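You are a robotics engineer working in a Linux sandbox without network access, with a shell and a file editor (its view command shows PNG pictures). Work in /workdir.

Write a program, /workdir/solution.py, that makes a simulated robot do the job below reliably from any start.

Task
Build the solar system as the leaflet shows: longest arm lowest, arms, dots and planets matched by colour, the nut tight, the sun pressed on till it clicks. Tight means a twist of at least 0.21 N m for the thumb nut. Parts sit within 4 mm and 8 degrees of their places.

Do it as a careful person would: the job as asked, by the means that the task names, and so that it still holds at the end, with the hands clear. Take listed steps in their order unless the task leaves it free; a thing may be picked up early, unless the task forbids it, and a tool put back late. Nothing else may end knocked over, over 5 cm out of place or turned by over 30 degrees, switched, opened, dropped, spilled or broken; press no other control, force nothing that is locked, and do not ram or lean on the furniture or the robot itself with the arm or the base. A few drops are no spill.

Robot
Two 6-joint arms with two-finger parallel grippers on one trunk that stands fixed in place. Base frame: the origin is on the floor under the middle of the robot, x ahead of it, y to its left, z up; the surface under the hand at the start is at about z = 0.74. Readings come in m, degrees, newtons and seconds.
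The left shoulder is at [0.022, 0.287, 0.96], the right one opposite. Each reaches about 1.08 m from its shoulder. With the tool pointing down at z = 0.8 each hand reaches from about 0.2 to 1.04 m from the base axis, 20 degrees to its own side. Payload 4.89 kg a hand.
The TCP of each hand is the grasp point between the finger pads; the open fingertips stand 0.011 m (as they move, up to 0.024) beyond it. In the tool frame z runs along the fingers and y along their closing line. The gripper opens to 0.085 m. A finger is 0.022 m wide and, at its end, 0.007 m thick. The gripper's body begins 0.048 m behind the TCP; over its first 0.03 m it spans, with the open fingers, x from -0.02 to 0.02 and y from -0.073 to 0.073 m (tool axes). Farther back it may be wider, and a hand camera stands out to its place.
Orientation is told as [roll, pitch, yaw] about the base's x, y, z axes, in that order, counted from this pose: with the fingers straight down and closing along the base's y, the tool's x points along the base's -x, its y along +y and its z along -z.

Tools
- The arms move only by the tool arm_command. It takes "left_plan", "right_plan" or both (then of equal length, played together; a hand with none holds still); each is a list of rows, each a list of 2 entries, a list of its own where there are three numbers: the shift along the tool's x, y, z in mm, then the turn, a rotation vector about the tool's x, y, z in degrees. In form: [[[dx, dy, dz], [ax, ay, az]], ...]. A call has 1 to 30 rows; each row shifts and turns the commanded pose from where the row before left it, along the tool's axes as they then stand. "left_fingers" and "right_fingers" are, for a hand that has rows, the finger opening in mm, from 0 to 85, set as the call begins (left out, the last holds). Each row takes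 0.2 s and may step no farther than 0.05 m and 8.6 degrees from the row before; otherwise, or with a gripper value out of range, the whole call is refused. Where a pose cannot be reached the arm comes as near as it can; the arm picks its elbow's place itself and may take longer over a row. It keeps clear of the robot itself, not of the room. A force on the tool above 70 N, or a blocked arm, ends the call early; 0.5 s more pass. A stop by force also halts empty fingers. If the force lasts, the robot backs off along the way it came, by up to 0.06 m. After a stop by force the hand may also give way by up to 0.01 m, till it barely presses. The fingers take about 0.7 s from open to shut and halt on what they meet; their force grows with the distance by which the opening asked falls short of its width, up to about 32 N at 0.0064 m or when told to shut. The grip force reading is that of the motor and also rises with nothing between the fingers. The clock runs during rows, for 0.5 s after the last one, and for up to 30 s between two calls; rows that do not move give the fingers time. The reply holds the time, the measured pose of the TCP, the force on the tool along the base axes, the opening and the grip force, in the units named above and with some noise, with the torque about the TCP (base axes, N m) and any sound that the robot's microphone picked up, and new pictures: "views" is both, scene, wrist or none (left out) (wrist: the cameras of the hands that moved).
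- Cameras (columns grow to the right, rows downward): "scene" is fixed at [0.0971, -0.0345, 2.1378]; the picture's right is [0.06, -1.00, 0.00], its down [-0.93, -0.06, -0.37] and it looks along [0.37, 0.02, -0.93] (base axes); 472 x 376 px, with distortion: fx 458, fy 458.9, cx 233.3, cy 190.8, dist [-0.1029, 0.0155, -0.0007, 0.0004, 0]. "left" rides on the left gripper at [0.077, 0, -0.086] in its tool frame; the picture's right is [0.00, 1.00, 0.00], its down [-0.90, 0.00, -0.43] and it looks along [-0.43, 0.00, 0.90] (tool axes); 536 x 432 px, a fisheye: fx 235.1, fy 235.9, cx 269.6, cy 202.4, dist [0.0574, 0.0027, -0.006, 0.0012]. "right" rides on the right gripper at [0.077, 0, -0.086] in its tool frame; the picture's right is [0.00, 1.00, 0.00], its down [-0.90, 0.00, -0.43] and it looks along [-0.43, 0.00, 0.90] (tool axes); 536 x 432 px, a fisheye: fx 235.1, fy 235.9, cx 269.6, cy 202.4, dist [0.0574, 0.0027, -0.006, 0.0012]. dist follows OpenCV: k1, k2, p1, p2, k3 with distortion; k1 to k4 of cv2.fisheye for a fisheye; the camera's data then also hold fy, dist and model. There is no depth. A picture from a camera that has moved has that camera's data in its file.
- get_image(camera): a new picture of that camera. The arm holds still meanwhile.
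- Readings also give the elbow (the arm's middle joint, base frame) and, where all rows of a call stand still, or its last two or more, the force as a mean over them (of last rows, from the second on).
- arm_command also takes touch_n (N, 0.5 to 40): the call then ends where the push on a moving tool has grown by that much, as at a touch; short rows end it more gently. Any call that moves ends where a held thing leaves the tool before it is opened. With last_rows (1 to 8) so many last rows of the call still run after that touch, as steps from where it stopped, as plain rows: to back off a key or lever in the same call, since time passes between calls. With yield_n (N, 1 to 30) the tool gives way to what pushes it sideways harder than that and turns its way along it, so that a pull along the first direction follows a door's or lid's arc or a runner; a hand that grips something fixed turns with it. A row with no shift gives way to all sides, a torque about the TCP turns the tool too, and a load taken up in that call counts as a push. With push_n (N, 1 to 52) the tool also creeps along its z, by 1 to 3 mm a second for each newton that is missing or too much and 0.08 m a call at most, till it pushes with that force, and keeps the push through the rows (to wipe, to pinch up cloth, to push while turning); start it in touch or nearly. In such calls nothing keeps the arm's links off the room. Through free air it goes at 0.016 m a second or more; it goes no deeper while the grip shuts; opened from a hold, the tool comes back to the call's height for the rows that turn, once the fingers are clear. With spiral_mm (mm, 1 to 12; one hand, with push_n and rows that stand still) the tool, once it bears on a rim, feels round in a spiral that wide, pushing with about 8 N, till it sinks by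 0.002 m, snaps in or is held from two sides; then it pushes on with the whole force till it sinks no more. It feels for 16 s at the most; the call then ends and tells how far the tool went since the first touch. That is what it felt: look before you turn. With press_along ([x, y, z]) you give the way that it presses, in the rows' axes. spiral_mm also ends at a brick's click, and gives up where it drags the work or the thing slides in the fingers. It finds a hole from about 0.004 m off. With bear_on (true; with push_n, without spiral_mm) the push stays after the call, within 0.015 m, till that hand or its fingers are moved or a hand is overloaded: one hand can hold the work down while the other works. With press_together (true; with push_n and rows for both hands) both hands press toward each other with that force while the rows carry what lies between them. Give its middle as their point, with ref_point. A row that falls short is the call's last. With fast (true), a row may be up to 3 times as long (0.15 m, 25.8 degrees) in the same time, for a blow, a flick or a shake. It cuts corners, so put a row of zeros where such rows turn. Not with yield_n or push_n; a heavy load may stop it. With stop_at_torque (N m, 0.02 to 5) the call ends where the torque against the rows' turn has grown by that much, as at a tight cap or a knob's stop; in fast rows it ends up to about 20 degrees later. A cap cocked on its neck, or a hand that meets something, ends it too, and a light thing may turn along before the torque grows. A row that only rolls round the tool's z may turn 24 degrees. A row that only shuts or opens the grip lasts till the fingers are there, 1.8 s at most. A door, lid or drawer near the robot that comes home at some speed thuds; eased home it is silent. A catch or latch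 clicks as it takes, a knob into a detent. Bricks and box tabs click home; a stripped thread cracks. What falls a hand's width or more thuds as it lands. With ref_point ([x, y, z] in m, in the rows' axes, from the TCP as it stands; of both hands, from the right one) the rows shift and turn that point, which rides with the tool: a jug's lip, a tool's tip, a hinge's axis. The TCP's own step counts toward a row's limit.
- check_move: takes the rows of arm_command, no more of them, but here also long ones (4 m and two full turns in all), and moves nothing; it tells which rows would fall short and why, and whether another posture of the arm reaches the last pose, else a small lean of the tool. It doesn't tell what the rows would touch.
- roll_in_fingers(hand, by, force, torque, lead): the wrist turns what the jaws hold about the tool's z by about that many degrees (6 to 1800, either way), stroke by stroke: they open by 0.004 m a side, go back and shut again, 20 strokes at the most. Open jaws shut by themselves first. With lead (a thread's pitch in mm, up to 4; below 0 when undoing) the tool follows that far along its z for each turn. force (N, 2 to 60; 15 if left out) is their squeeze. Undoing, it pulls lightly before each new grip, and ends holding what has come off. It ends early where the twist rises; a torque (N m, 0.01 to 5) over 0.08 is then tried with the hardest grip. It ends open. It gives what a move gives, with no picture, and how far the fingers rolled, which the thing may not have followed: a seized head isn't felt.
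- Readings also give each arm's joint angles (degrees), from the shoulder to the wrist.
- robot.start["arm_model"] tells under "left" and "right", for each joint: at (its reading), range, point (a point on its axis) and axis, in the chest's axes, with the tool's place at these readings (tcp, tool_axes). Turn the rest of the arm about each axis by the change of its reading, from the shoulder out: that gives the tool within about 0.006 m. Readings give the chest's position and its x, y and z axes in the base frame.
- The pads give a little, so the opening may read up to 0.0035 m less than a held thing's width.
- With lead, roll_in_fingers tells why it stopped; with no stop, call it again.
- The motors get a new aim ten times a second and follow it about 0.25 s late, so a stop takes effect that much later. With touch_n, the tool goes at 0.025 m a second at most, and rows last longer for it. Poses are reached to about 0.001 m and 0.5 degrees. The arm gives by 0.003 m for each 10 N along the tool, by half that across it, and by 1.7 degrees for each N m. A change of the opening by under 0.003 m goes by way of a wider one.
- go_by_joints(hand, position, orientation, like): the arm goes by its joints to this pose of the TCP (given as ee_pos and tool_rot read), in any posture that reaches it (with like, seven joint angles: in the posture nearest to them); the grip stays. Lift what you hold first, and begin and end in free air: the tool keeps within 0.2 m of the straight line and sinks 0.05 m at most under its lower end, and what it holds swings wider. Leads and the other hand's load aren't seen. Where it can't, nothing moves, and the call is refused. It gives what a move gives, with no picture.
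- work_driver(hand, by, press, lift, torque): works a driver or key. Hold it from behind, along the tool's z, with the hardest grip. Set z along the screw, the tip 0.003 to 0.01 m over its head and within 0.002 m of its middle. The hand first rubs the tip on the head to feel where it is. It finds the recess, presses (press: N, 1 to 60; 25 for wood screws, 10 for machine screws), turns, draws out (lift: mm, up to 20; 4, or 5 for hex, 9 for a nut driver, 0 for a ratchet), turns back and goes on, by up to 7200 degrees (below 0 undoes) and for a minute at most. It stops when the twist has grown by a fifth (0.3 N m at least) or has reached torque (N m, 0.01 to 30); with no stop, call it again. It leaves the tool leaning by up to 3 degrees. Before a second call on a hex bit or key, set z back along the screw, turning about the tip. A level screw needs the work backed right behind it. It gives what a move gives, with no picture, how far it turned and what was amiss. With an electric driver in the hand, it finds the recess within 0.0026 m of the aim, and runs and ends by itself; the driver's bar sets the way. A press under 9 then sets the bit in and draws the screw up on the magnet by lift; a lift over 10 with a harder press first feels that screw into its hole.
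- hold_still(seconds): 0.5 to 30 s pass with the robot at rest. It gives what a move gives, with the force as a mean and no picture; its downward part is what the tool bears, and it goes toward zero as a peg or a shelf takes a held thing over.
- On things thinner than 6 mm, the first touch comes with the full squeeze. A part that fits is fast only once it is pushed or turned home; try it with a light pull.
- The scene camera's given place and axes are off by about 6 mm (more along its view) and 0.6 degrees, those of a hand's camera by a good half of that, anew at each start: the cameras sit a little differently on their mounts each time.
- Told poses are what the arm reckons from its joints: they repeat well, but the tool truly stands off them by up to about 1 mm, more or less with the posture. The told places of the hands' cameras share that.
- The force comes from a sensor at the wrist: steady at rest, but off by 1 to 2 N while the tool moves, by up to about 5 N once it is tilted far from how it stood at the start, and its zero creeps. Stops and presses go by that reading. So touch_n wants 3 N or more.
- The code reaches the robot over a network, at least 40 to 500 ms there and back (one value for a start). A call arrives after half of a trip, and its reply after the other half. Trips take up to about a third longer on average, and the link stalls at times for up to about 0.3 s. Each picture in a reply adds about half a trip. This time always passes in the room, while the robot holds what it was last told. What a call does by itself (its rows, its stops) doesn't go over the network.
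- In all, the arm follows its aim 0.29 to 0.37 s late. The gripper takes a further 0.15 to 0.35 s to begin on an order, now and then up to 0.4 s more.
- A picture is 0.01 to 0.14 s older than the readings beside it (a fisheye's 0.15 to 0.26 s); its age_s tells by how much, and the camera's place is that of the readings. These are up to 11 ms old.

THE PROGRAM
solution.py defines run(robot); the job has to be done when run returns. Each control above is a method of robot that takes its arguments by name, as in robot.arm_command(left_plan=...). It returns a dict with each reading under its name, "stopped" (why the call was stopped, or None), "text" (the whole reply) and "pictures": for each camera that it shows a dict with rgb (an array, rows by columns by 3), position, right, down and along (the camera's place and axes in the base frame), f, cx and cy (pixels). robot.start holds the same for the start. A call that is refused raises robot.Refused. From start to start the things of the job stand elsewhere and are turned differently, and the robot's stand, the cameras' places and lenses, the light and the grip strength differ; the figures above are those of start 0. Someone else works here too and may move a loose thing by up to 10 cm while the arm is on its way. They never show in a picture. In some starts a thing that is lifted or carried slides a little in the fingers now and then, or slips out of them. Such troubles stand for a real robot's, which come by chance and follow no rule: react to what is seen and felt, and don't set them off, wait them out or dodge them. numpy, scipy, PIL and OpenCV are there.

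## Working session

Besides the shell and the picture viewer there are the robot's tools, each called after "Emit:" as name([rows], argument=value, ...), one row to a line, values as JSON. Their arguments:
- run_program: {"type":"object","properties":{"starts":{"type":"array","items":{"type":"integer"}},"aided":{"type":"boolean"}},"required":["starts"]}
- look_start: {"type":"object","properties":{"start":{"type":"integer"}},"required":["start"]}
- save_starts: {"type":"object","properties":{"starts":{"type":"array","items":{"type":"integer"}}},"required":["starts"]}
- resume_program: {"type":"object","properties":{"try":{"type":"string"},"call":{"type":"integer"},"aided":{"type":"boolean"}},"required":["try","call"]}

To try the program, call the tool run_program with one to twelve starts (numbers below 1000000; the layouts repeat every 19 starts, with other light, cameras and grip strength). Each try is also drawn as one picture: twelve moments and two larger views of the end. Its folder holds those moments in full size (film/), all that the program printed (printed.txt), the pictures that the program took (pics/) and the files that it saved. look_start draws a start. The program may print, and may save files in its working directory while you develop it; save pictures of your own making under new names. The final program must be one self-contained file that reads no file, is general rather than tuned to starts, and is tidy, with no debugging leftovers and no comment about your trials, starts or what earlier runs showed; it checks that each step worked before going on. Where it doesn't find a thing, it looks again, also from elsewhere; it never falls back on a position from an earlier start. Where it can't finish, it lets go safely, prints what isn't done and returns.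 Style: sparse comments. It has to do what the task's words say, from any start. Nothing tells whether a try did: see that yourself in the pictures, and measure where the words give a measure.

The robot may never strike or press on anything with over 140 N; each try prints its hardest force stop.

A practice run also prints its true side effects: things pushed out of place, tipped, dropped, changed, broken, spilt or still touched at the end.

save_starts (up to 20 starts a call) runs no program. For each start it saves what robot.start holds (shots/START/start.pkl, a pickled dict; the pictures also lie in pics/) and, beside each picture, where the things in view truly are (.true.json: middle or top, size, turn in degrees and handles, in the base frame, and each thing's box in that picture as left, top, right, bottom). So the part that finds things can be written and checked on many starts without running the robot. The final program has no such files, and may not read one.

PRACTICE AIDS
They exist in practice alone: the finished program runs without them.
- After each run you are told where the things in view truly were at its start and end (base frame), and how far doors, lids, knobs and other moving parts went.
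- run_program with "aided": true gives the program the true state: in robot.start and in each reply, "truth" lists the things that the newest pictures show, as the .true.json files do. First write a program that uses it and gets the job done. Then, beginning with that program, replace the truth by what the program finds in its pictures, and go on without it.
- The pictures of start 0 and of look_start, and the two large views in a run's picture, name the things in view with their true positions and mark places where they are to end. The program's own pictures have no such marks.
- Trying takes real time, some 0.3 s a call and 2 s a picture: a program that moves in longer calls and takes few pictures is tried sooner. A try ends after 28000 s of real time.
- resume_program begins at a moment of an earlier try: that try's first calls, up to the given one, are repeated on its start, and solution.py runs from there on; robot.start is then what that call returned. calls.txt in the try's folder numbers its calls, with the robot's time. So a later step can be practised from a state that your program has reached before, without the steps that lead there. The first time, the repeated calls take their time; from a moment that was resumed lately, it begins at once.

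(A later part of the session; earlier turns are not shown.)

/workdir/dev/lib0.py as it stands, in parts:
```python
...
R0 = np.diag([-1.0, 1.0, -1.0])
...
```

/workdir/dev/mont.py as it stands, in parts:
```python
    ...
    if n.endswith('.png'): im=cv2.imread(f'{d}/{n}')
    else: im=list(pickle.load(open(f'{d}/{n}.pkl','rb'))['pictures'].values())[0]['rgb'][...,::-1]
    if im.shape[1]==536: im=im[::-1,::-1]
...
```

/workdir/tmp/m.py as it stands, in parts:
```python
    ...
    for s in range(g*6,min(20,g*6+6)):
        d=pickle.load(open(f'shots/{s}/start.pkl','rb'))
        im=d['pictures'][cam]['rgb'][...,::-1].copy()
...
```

View /workdir/tmp/a.png

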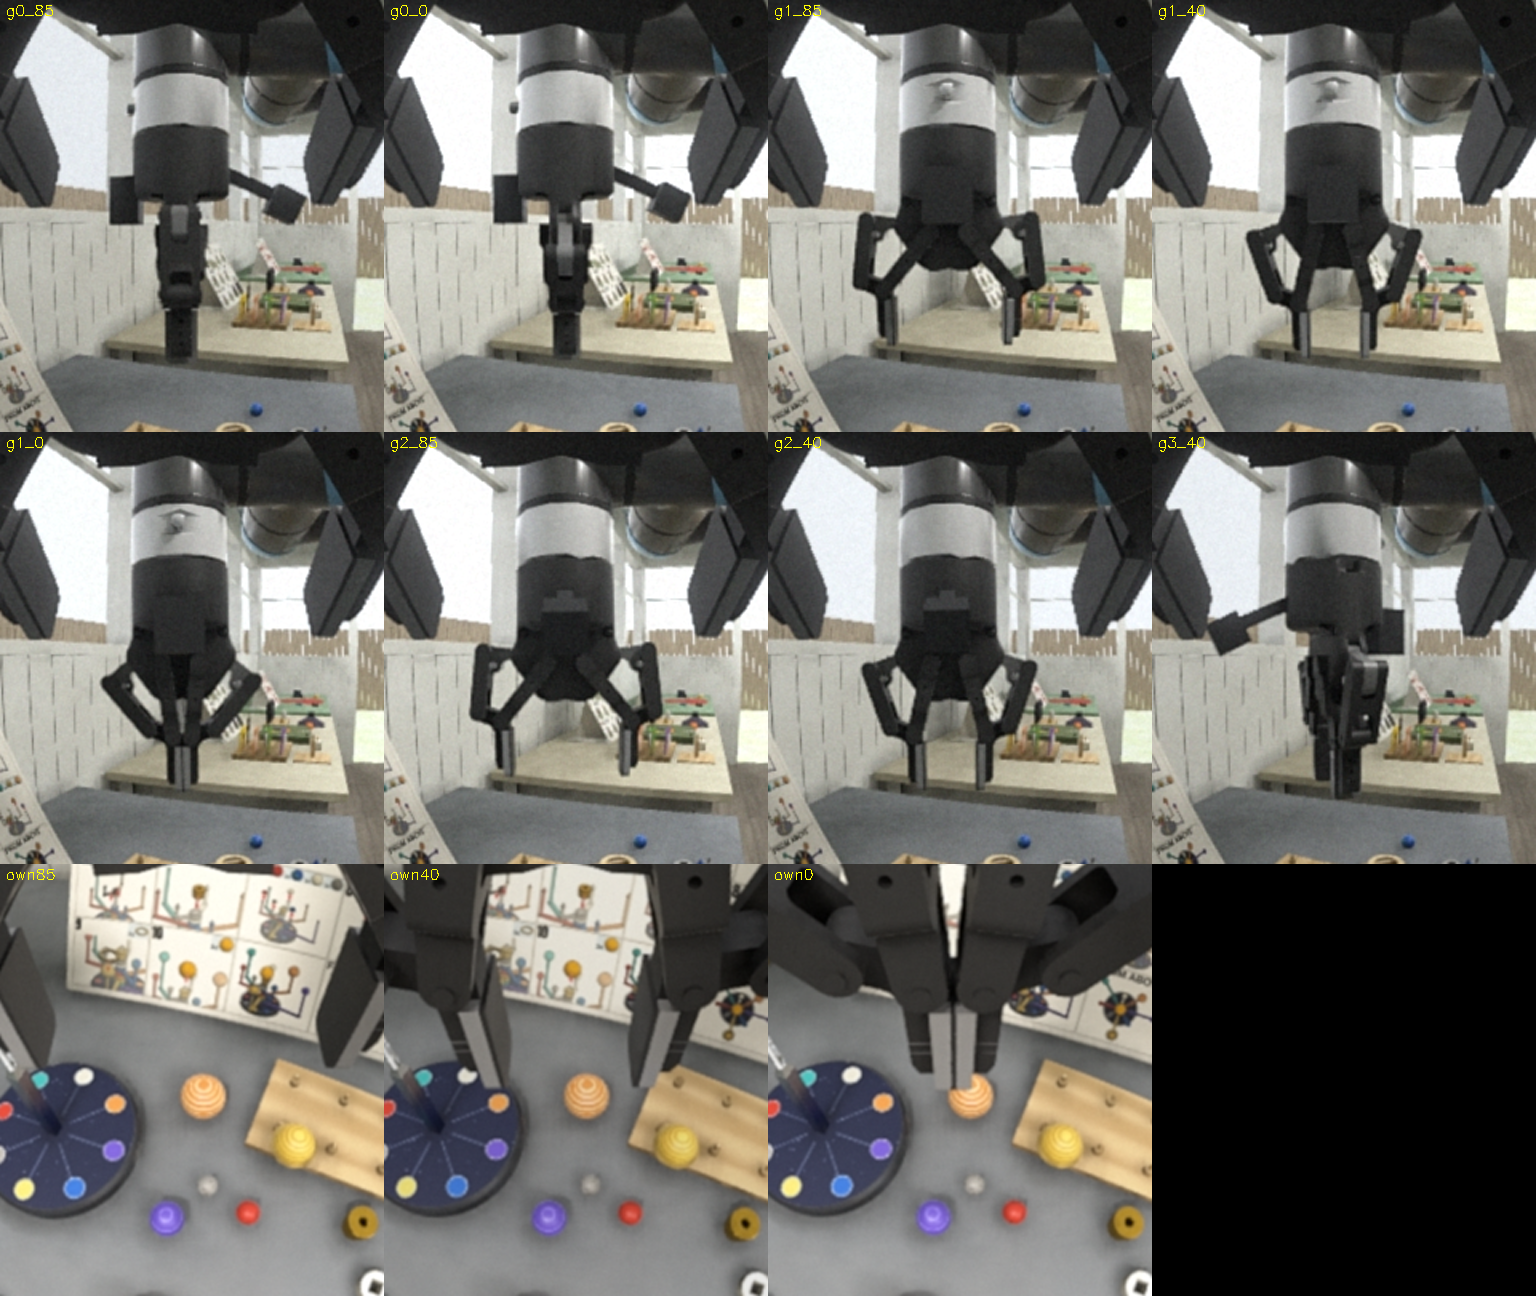

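```bash
cd /workdir; cut -c1-330 runs/005_start0/printed.txt | sed 's/ T \[[^]]*\]//' | head -56
```

```text
moved t 2.6 p [0.6, -0.3006, 1.0] r [0.1, -0.1, 0.1] F [0.5, 0.2, 0.3] w 0.0853 g 0.0 None
  zero t 3.6 p [0.5997, -0.3004, 1.0] r [0.0, 0.0, 0.1] F [0.3, 0.0, 0.7] w 0.0853 g 0.1 None
  zero t 4.7 p [0.5997, -0.3004, 1.0] r [0.0, 0.0, 0.1] F [0.4, 0.0, 0.7] w 0.0853 g 0.0 None
  zero t 5.7 p [0.5997, -0.3004, 1.0001] r [0.0, 0.0, 0.1] F [0.5, 0.1, 0.5] w 0.0853 g 0.0 None
 again t 6.7 p [0.5997, -0.3004, 1.0] r [0.0, 0.0, 0.1] F [0.6, 0.0, 0.2] w 0.0853 g 0.1 None
  zero t 7.8 p [0.5997, -0.3004, 1.0] r [0.0, 0.0, 0.1] F [0.6, -0.4, 0.6] w 0.0853 g 0.0 None
 again t 8.8 p [0.6007, -0.2992, 1.0002] r [0.0, 0.0, 0.1] F [0.0, -0.7, 0.4] w 0.0853 g 0.1 None
  zero t 9.8 p [0.6007, -0.2992, 1.0002] r [0.0, 0.0, 0.1] F [-0.2, -0.4, 0.7] w 0.0853 g 0.0 None
moved t 11.8 p [0.7002, -0.2007, 0.949] r [-0.1, 20.1, 39.9] F [-0.1, -0.5, 0.1] w 0.0853 g 0.0 None
  zero t 12.9 p [0.7003, -0.201, 0.949] r [-0.1, 19.9, 39.7] F [0.2, -0.8, 0.8] w 0.0853 g 0.1 None
  zero t 13.9 p [0.7003, -0.201, 0.949] r [-0.1, 19.9, 39.7] F [0.1, -0.8, 0.8] w 0.0853 g 0.1 None
  zero t 14.9 p [0.7003, -0.201, 0.949] r [-0.1, 19.9, 39.7] F [0.0, -0.7, 0.9] w 0.0853 g 0.0 None
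 again t 16.0 p [0.7002, -0.2001, 0.9502] r [-0.1, 19.9, 39.7] F [0.4, -1.3, 0.7] w 0.0853 g 0.0 None
  zero t 17.0 p [0.7003, -0.2002, 0.9502] r [-0.1, 19.9, 39.7] F [0.6, -1.5, 0.6] w 0.0853 g 0.1 None
 again t 18.0 p [0.7004, -0.2001, 0.9502] r [0.2, 20.3, 40.3] F [0.5, -1.0, 0.6] w 0.0853 g 0.1 None
  zero t 19.1 p [0.7003, -0.2002, 0.9502] r [0.2, 20.3, 40.3] F [1.0, -1.3, 0.6] w 0.0853 g 0.0 None
moved t 20.1 p [0.6991, -0.1991, 0.9603] r [-0.1, 19.9, 40.2] F [0.4, -1.1, 0.3] w 0.0853 g 0.0 None
  zero t 21.1 p [0.6991, -0.1991, 0.9604] r [-0.1, 19.9, 40.2] F [0.0, -1.4, 0.3] w 0.0853 g 0.0 None
  zero t 22.2 p [0.6991, -0.1992, 0.9605] r [-0.1, 19.9, 40.2] F [0.1, -1.7, 0.3] w 0.0853 g 0.1 None
  zero t 23.2 p [0.6991, -0.1992, 0.9604] r [-0.1, 19.9, 40.2] F [0.5, -1.3, 0.3] w 0.0853 g 0.1 None
 again t 24.2 p [0.7002, -0.2002, 0.9603] r [-0.1, 19.9, 39.7] F [0.7, -0.6, 0.6] w 0.0853 g 0.1 None
  zero t 25.3 p [0.7001, -0.2001, 0.9603] r [-0.1, 19.9, 39.7] F [0.5, -0.9, 0.5] w 0.0853 g 0.0 None
 again t 26.3 p [0.7002, -0.2001, 0.9595] r [-0.1, 19.9, 39.7] F [0.0, -1.1, 0.7] w 0.0853 g 0.1 None
  zero t 27.3 p [0.7001, -0.2001, 0.9595] r [-0.1, 19.9, 39.7] F [0.3, -0.9, 0.4] w 0.0853 g 0.0 None
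  +0.2 t 30.6 p [0.6799, -0.1008, 1.0207] r [0.0, 0.3, 0.1] F [0.1, -0.6, 0.0] w 0.0853 g 0.1 None
  +0.2 t 31.8 p [0.6799, -0.1008, 1.0207] r [0.0, 0.3, 0.1] F [0.2, -0.5, -0.1] w 0.0853 g 0.0 None
  +0.2 t 33.0 p [0.6799, -0.1008, 1.0207] r [0.0, 0.3, 0.1] F [0.0, -0.6, -0.4] w 0.0853 g 0.1 None
  +0.2 t 34.3 p [0.6799, -0.1007, 1.0207] r [0.0, 0.3, 0.1] F [0.0, -0.7, 0.0] w 0.0853 g 0.1 None
  +0.2 t 35.5 p [0.6788, -0.1008, 1.0207] r [0.0, 0.3, 0.1] F [0.1, -0.7, 0.4] w 0.0853 g 0.0 None
  +0.2 t 36.8 p [0.6788, -0.1008, 1.0207] r [0.0, 0.3, 0.1] F [0.0, -0.5, -0.1] w 0.0853 g 0.0 None
  -0.2 t 38.0 p [0.6788, -0.1008, 1.0207] r [0.0, 0.3, 0.1] F [0.2, -0.3, -0.2] w 0.0853 g 0.0 None
  -0.2 t 39.2 p [0.6788, -0.1008, 1.0207] r [0.0, 0.3, 0.1] F [0.2, -0.1, 0.3] w 0.0853 g 0.1 None
  -0.2 t 40.4 p [0.6798, -0.1007, 1.0206] r [0.0, 0.3, 0.1] F [0.0, -0.6, 0.2] w 0.0853 g 0.1 None
  -0.2 t 41.7 p [0.6798, -0.1006, 1.0206] r [0.0, 0.3, 0.1] F [0.0, -0.9, 0.4] w 0.0853 g 0.1 None
  -0.2 t 42.9 p [0.6798, -0.1006, 1.0206] r [0.0, 0.3, 0.1] F [0.0, -1.0, 0.4] w 0.0853 g 0.0 None
  -0.2 t 44.1 p [0.6798, -0.1006, 1.0206] r [0.0, 0.3, 0.1] F [-0.2, -1.1, 0.3] w 0.0853 g 0.0 None
real 27.578524589538574
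real 13s 8.05298113822937
 t 62.5 p [0.6191, 0.0644, 1.1002] r [0.2, -58.0, -70.4] F [-0.1, 1.5, -0.7] w 0.0853 g 0.0 None
 t 66.4 p [0.6803, -0.1006, 0.9995] r [0.4, -0.1, 19.7] F [-0.2, -0.3, 0.4] w 0.0853 g 0.1 None
 t 71.5 p [0.6807, -0.0998, 0.9995] r [-0.2, 0.1, 20.2] F [-0.2, -0.5, 0.7] w 0.04 g 0.0 None
 t 76.7 p [0.6795, -0.0998, 1.0003] r [-0.2, 0.1, 20.1] F [-0.2, -0.7, 0.6] w 0.0 g 25.0 None
 t 83.4 p [0.6805, -0.0991, 0.9994] r [-0.1, -0.2, 109.9] F [-0.6, -1.0, 0.2] w 0.0853 g 0.0 None
 t 88.3 p [0.6796, -0.1002, 1.0004] r [0.0, 0.3, 109.9] F [0.1, -0.2, 0.3] w 0.04 g 0.0 None
 t 93.2 p [0.6799, -0.1001, 1.0004] r [0.4, -0.3, 109.9] F [-0.3, -0.6, 0.5] w 0.0 g 25.8 None
 t 101.6 p [0.6799, -0.1, 1.0002] r [0.1, -0.2, -69.6] F [-0.5, -0.4, 0.4] w 0.0848 g 0.0 None
 t 106.4 p [0.6799, -0.1001, 1.0002] r [-0.3, 0.4, -70.1] F [-0.1, -0.7, 0.5] w 0.04 g 0.1 None
 t 111.3 p [0.6806, -0.1, 1.0003] r [0.1, -0.2, -70.1] F [0.1, -0.6, 0.7] w 0.0 g 26.4 None
 t 117.1 p [0.6801, -0.0996, 0.9994] r [-0.1, 0.1, -139.9] F [0.2, -0.8, 0.3] w 0.0853 g 0.1 None
 t 122.0 p [0.6793, -0.0999, 1.0003] r [0.0, 0.1, -139.9] F [0.2, -0.3, 0.6] w 0.0405 g 0.1 None
 t 126.8 p [0.6803, -0.1, 1.0004] r [0.0, 0.1, -139.9] F [-0.1, -0.1, 0.8] w 0.0 g 24.0 None
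real 57.03977155685425
{'stopped': None, 'text': 'right hand would fall short: row 1 (row 1: joint 3 at its end (1 is at the shoulder); short by 0.608 m and 0.0 degrees; no clear posture reaches the last pose from here)', 'right hand would fall short': 'row 1 (row 1: joint 3 at its end (1 is at the shoulder); short by 0.608 m and 0.0 degrees; no clear
{'stopped': None, 'text': 'time_s: 129.0\nleft_ee_pos: [0.619, 0.0646, 1.1001]\nleft_tool_rot: [0.0, -58.1, -70.2]\nleft_wrist_force: [0.3, 1.0, -0.8]\nleft_mean force: [0.58, 0.88, -0.88]\nleft_ft_torque: [-0.18, -0.01, -0.18]\nleft_width: 0.0853\nleft_gripper_force: 0.0\nleft_joint angles: [3.3, 10.6, 0.0, 110.7, 153.5, 38.7, 
{'stopped': None, 'text': "time_s: 130.5\nleft_ee_pos: [0.619, 0.0646, 1.1001]\nleft_tool_rot: [0.0, -58.1, -70.2]\nleft_wrist_force: [0.9, 0.8, -0.7]\nleft_mean force: [0.61, 0.84, -0.78]\nleft_ft_torque: [-0.15, 0.04, -0.24]\nleft_width: 0.0853\nleft_gripper_force: 0.1\nleft_joint angles: [3.3, 10.6, 0.0, 110.7, 153.5, 38.7, -
```

```bash
cd /workdir
python3 - <<'E'
import sys; sys.path.insert(0,'dev')
from lib0 import *
def proj(c,P):
    R=np.array([c['right'],c['down'],c['along']]); q=(P-c['position'])@R.T
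    r=np.hypot(q[...,0],q[...,1]); t=np.arctan2(r,q[...,2]); k=c['dist']
    td=t*(1+k[0]*t**2+k[1]*t**4+k[2]*t**6+k[3]*t**8)
    return (c['f']*td*q[...,0]/r+c['cx']).astype('f4'),(c['fy']*td*q[...,1]/r+c['cy']).astype('f4')
ims=[]
for n,ax in (('g0_0',0),('g1_40',1)):
    r=pickle.load(open(f'runs/005_start0/{n}.pkl','rb')); c=r['pictures']['left']
    p=np.array(r['right_ee_pos']);R=Rot.from_euler('xyz',r['right_tool_rot'],degrees=True).as_matrix()@R0
    a,z=np.meshgrid(np.arange(-.08,.11 if ax==0 else 0.08,.00025),np.arange(-.16,.03,.00025))
    P=p+a[...,None]*R[:,ax]+z[...,None]*R[:,2]
    im=cv2.remap(c['rgb'][...,::-1],*proj(c,P),cv2.INTER_CUBIC)
    im=(255*(im/255.)**0.6).astype('u1')
    for i in range(0,im.shape[1],80): cv2.line(im,(i,0),(i,2000),(0,0,255),1); cv2.putText(im,str(i//4-80),(i,12),0,.45,(255,0,0))
    for i in range(0,im.shape[0],80): cv2.line(im,(0,i),(2000,i),(0,0,255),1); cv2.putText(im,str(i//4-160),(0,i),0,.45,(255,0,0))
    ims.append(im)
cv2.imwrite('tmp/a.png',np.hstack(ims))
for s in range(20):
    d=pickle.load(open(f'shots/{s}/start.pkl','rb'))
    o=[]
    for h in ('left','right'):
        c=d['pictures'][h];p=np.array(d[h+'_ee_pos']);R=Rot.from_euler('xyz',d[h+'_tool_rot'],degrees=True).as_matrix()@R0
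        o+=[np.round(R.T@(c['position']-p),4),np.round(R.T@c['along'],4)]
    if s<6: print(s,*o,c['cx'],c['cy'],c['dist'],d['chest position'])
E
```

```text
Traceback (most recent call last):
  File "<stdin>", line 11, in <module>
KeyError: 'right_ee_pos'
```

View /workdir/tmp/a.png

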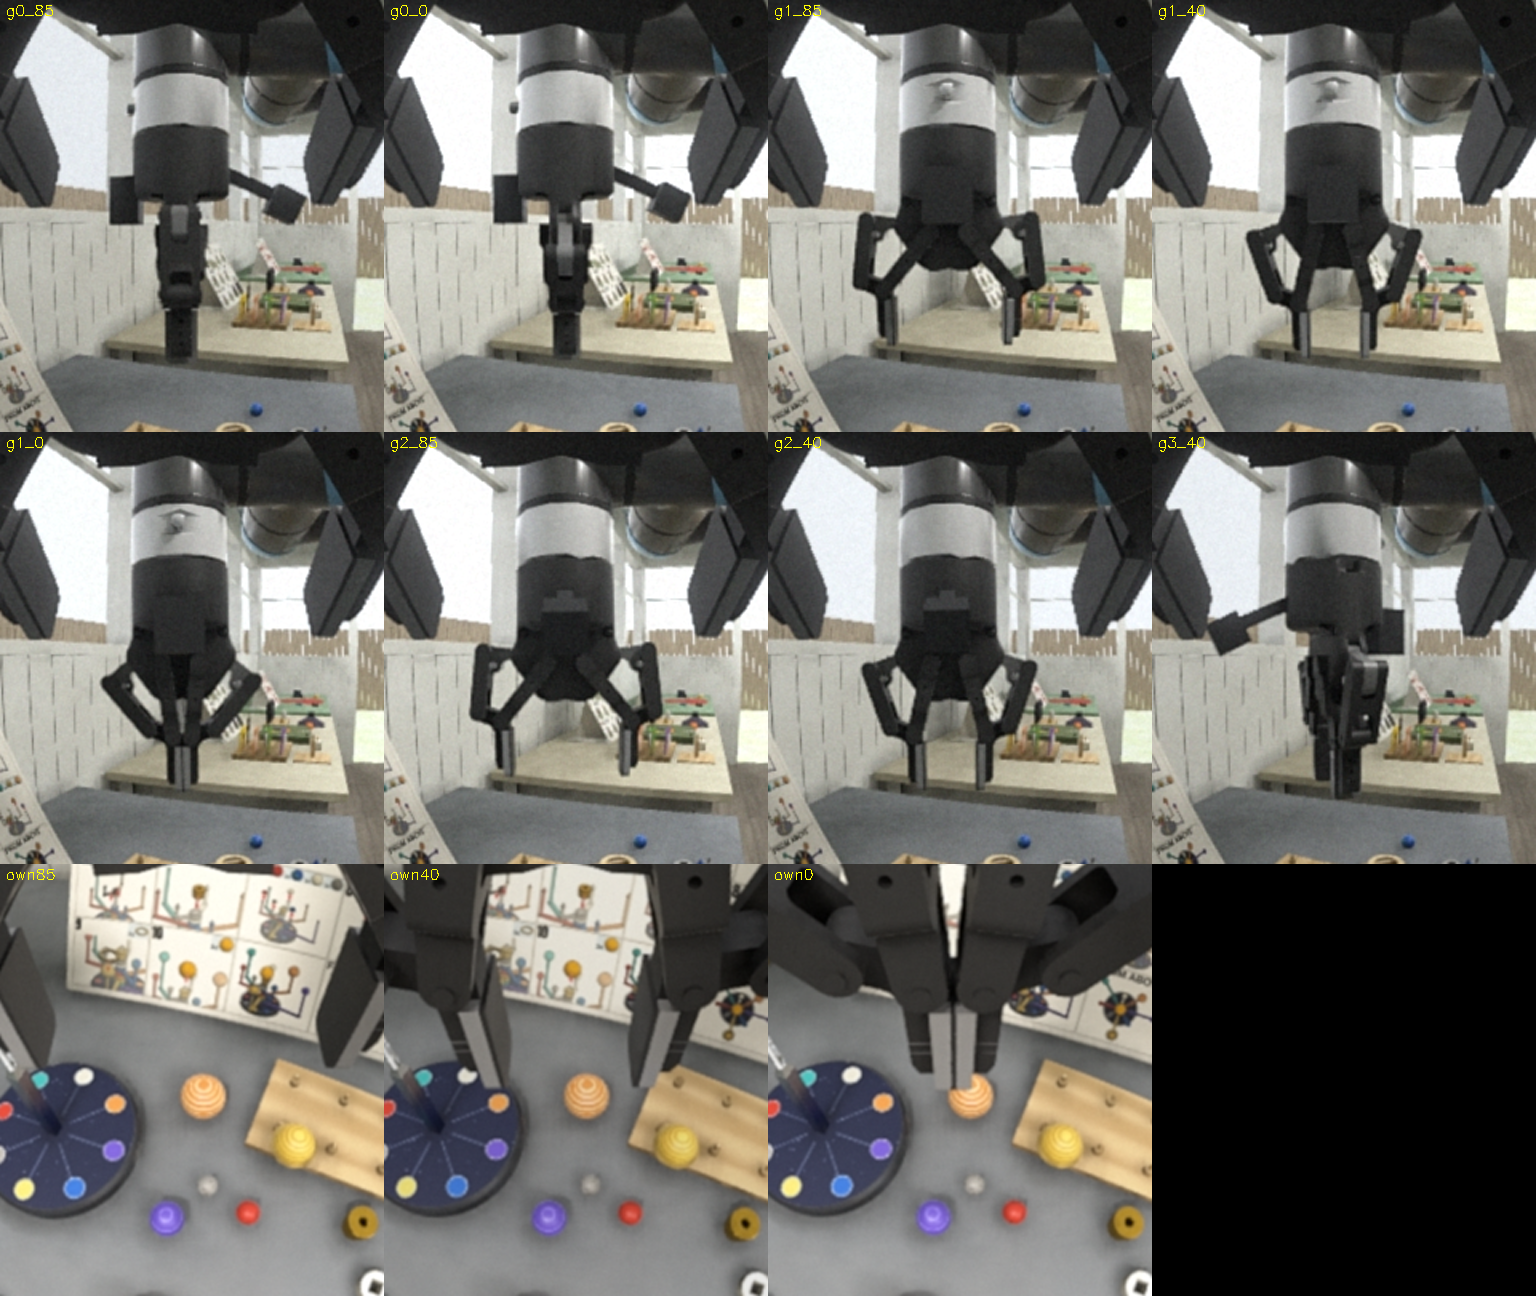

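```bash
cd /workdir
python3 - <<'E'
import sys; sys.path.insert(0,'dev')
from lib0 import *
def proj(c,P):
    R=np.array([c['right'],c['down'],c['along']]); q=(P-c['position'])@R.T
    r=np.hypot(q[...,0],q[...,1]); t=np.arctan2(r,q[...,2]); k=c['dist']
    td=t*(1+k[0]*t**2+k[1]*t**4+k[2]*t**6+k[3]*t**8)
    return (c['f']*td*q[...,0]/r+c['cx']).astype('f4'),(c['fy']*td*q[...,1]/r+c['cy']).astype('f4')
ims=[]
for n,ax,p,e in (('g0_0',0,[0.6795, -0.0998, 1.0003],[-0.2, 0.1, 20.1]),('g1_40',1,[0.6796, -0.1002, 1.0004],[0.0, 0.3, 109.9])):
    r=pickle.load(open(f'runs/005_start0/{n}.pkl','rb')); c=r['pictures']['left']
    p=np.array(p);R=Rot.from_euler('xyz',e,degrees=True).as_matrix()@R0
    a,z=np.meshgrid(np.arange(-.08,.11 if ax==0 else 0.08,.00025),np.arange(-.14,.03,.00025))
    P=p+a[...,None]*R[:,ax]+z[...,None]*R[:,2]
    im=cv2.remap(c['rgb'][...,::-1],*proj(c,P),cv2.INTER_CUBIC)
    im=(255*(im/255.)**0.6).astype('u1')
    for i in range(0,im.shape[1],80): cv2.line(im,(i,0),(i,2000),(0,0,255),1); cv2.putText(im,str(i//4-80),(i,12),0,.45,(255,0,0))
    for i in range(0,im.shape[0],80): cv2.line(im,(0,i),(2000,i),(0,0,255),1); cv2.putText(im,str(i//4-140),(0,i),0,.45,(255,0,0))
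    ims.append(im)
cv2.imwrite('tmp/a.png',np.hstack(ims))
for s in range(20):
    d=pickle.load(open(f'shots/{s}/start.pkl','rb'))
    o=[]
    for h in ('left','right'):
        c=d['pictures'][h];p=np.array(d[h+'_ee_pos']);R=Rot.from_euler('xyz',d[h+'_tool_rot'],degrees=True).as_matrix()@R0
        o+=[np.round(R.T@(c['position']-p),4),np.round(R.T@c['along'],4)]
    if s<6: print(s,*o,c['cx'],c['cy'],d['chest position'])
E
```

```text
0 [ 0.0769  0.0007 -0.0859] [-4.305e-01 -2.000e-04  9.026e-01] [ 0.0769 -0.0002 -0.0871] [-4.313e-01 -4.000e-04  9.022e-01] 269.6 202.4 [0.0001, 0.0, 0.96]
1 [ 0.0762 -0.0003 -0.0858] [-4.298e-01 -2.000e-04  9.029e-01] [ 0.0769 -0.0002 -0.0872] [-4.301e-01  4.000e-04  9.028e-01] 269.6 202.4 [-0.0001, 0.0001, 0.96]
2 [ 0.0765  0.0008 -0.086 ] [-0.4312 -0.0014  0.9023] [ 0.0765 -0.0001 -0.0872] [-0.4321 -0.0015  0.9018] 269.6 202.4 [0.0002, -0.0001, 0.96]
3 [ 0.0769 -0.0007 -0.0858] [-4.302e-01  2.000e-04  9.028e-01] [ 0.0771 -0.0002 -0.0872] [-4.314e-01 -1.000e-04  9.020e-01] 269.6 202.4 [-0.0002, 0.0, 0.9601]
4 [ 0.0771  0.     -0.086 ] [-4.307e-01  3.000e-04  9.025e-01] [ 0.0768  0.     -0.0869] [-4.309e-01  5.000e-04  9.024e-01] 269.6 202.4 [0.0001, -0.0001, 0.96]
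5 [ 0.0764  0.0011 -0.0859] [-0.4305  0.0028  0.9026] [ 0.0771  0.     -0.0871] [-0.4297  0.0023  0.903 ] 269.6 202.4 [0.0001, -0.0003, 0.96]
```

View /workdir/tmp/a.png

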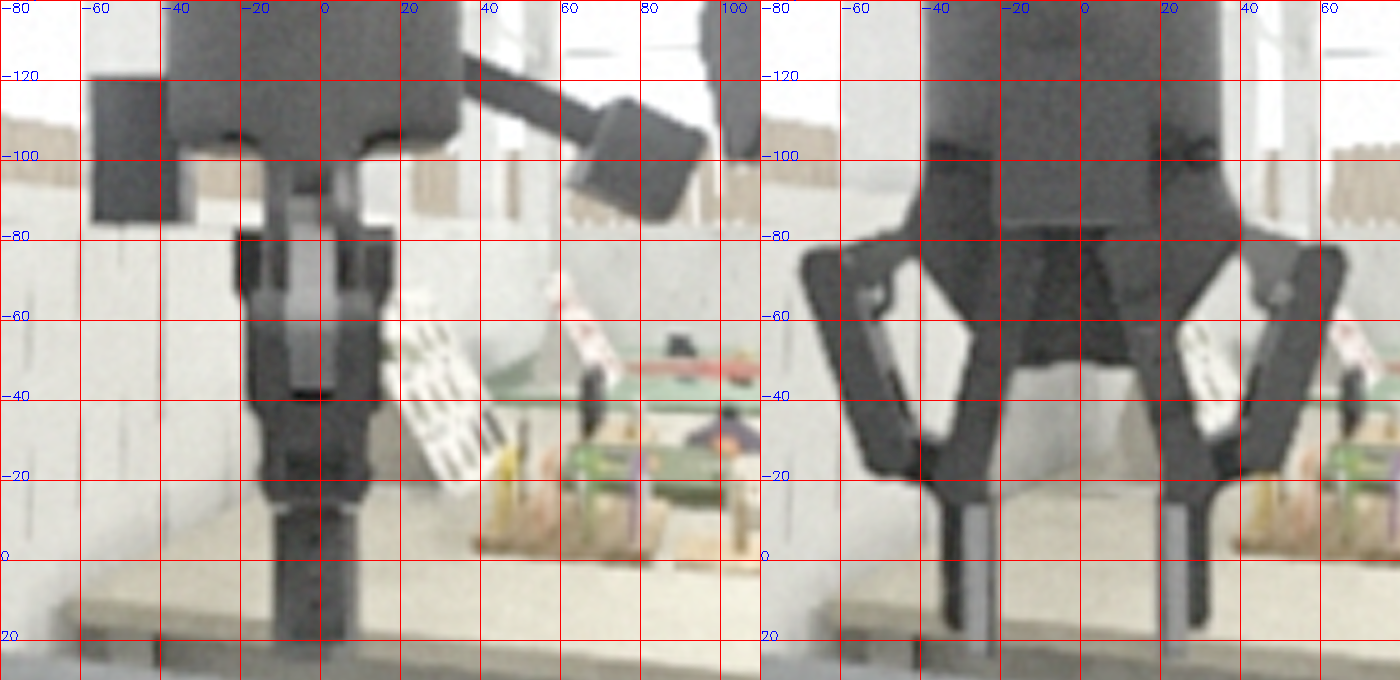

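```bash
cd /workdir
cat > dev/lib1.py <<'E'
import math, pickle, time
import cv2
import numpy as np
from scipy.spatial.transform import Rotation as Rot

R0 = np.diag([-1.0, 1.0, -1.0])
UP = np.array([0, 0, 1.0])
CAM_P = np.array([0.077, 0, -0.086])
CAM_R = np.array([[0, 1, 0], [-0.9026, 0, -0.4305], [-0.4305, 0, 0.9026]]).T
Z=[[0,0,0],[0,0,0]]
def unit(v):
    v = np.asarray(v, float)
    return v / np.linalg.norm(v)
def rot(axis, deg):
    return Rot.from_rotvec(unit(axis) * math.radians(deg)).as_matrix()
def down(yaw=0, pitch=0, roll=0):
    return Rot.from_euler('xyz', [roll, pitch, yaw], degrees=True).as_matrix() @ R0
def ik(h,p,R):
    s=1 if h=='left' else -1
    P0=np.array([0.06,0.42*s,0.96]); z=R[:,2]
    W=p-0.242*z; v=W-P0
    th=math.atan2(v[1],v[0])+s*math.asin(0.134/math.hypot(v[0],v[1]))
    u=np.array([math.cos(th),math.sin(th),0]); n=np.cross(UP,u)
    e=unit(np.cross(z,n)); A=W-0.1*e-P0
    return math.hypot(A@u,A[2]), math.degrees(math.atan2(np.cross(-e,R[:,0])@z,-e@R[:,0])), e
class Bot:
    def __init__(self, robot):
        self.robot = robot
        self.last = robot.start
        self.aim = {h:self.pose(h) for h in ('left','right')}
    def pose(self, h):
        r = self.last
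        return np.array(r[h + '_ee_pos']), Rot.from_euler('xyz', r[h + '_tool_rot'], degrees=True).as_matrix() @ R0
    def path(self,h,p1,Rb,step=0.045,turn=7.5,n=None):
        p0,Ra=self.aim[h]; p1=np.array(p1,float)
        qa,qb=ik(h,p0,Ra)[1],ik(h,p1,Rb)[1]
        def at(t):
            p=p0+(p1-p0)*t; z=unit(Ra[:,2]*(1-t)+Rb[:,2]*t)
            x=rot(z,qa+(qb-qa)*t)@-ik(h,p,np.array([z,z,z]).T)[2]
            return p,np.array([x,np.cross(z,x),z]).T
        n=n or 1
        while True:
            P=[at(i/n) for i in range(n+1)]
            if all(np.linalg.norm(a[0]-b[0])<step and Rot.from_matrix(a[1].T@b[1]).magnitude()<math.radians(turn) for a,b in zip(P,P[1:])): return P[1:]
            n+=1
    def play(self,paths,fingers={},rest=0,views=None,**kw):
        n=max(map(len,paths.values()))+rest
        for i in range(0,n,30):
            a={}
            for h,P in paths.items():
                rows=[]
                for k in range(i,min(n,i+30)):
                    p,R=P[min(k,len(P)-1)]; p0,Ra=self.aim[h]
                    rows.append([(Ra.T@(p-p0)*1000).round(5).tolist(),Rot.from_matrix(Ra.T@R).as_rotvec(degrees=True).round(5).tolist()])
                    self.aim[h]=(p,R)
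                a[h+'_plan']=rows
                if fingers.get(h) is not None: a[h+'_fingers']=fingers[h]
            if views and i+30>=n: a['views']=views
            self.last=r=self.robot.arm_command(**a,**kw)
            if r['stopped']:
                print('stopped',r['stopped'])
                for h in paths: self.aim[h]=self.pose(h)
                break
        return r
    def move(self,h,p,R=None,fingers=None,step=0.045,**kw):
        return self.play({h:self.path(h,p,self.aim[h][1] if R is None else R,step)},{h:fingers},**kw)
    def grip(self,h,w,n=1,**kw):
        return self.play({h:[self.aim[h]]*n},{h:w},**kw)
    def show(self, h, tag=''):
        r = self.last; p,R=self.pose(h); a,A=self.aim[h]
        print(tag, 't', r['time_s'], 'p', r[h + '_ee_pos'], 'err',((p-a)*1000).round(1),Rot.from_matrix(R@A.T).as_rotvec(degrees=True).round(1), 'F', r[h + '_wrist_force'], 'w', r[h + '_width'], 'g', r[h + '_gripper_force'], {k:v for k,v in r.items() if not k.startswith(('left','right','chest','text','pict','truth','time')) and v})
    def save(self,name):
        pickle.dump(self.last, open(name + '.pkl', 'wb'))
def lookpose(target,R,dist):
    return np.array(target) - R @ CAM_R[:, 2] * dist - R @ CAM_P
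E
cat dev/lib1.py > solution.py; cat >> solution.py <<'E'

def run(robot):
    b = Bot(robot)
    T={t['name']:t for t in robot.start['truth']}
    for k,(x,yl,yr) in enumerate(((0.52,0.14,-0.44),(0.78,0.14,-0.44),(0.78,0.42,-0.15),(0.52,0.42,-0.15))):
        b.play({'left':b.path('left',[x,yl,1.0],down()),'right':b.path('right',[x,yr,1.0],down())},rest=2,views='wrist')
        b.save('survey%d'%k)
    c=np.array(T['solar system base']['centre']); c[2]=0.758
    for h,s in (('right',-1),('left',1)):
        head=math.degrees(math.atan2(c[1]-0.42*s,c[0]-0.06))
        for k,(yaw,pitch,roll) in enumerate(((0,-35,0),(-70,0,0),(-140,10,0),(70,0,0),(140,10,0))):
            for lean in range(0,40,3):
                R=rot([math.sin(math.radians(head)),-math.cos(math.radians(head)),0],lean)@down(head+yaw,pitch,roll)
                d=0.15
                while lookpose(c,R,d)[2]<0.94: d+=0.005
                p=lookpose(c,R,d)
                if ik(h,p,R)[0]<0.79: break
            b.move(h,p,R,rest=2,views='wrist'); b.show(h,'%d %.2f'%(lean,d)); b.save('cal_%s%d'%(h,k))
        b.move(h,[0.45,0.45*s,1.0],down())
E
```

```text
(no output)
```

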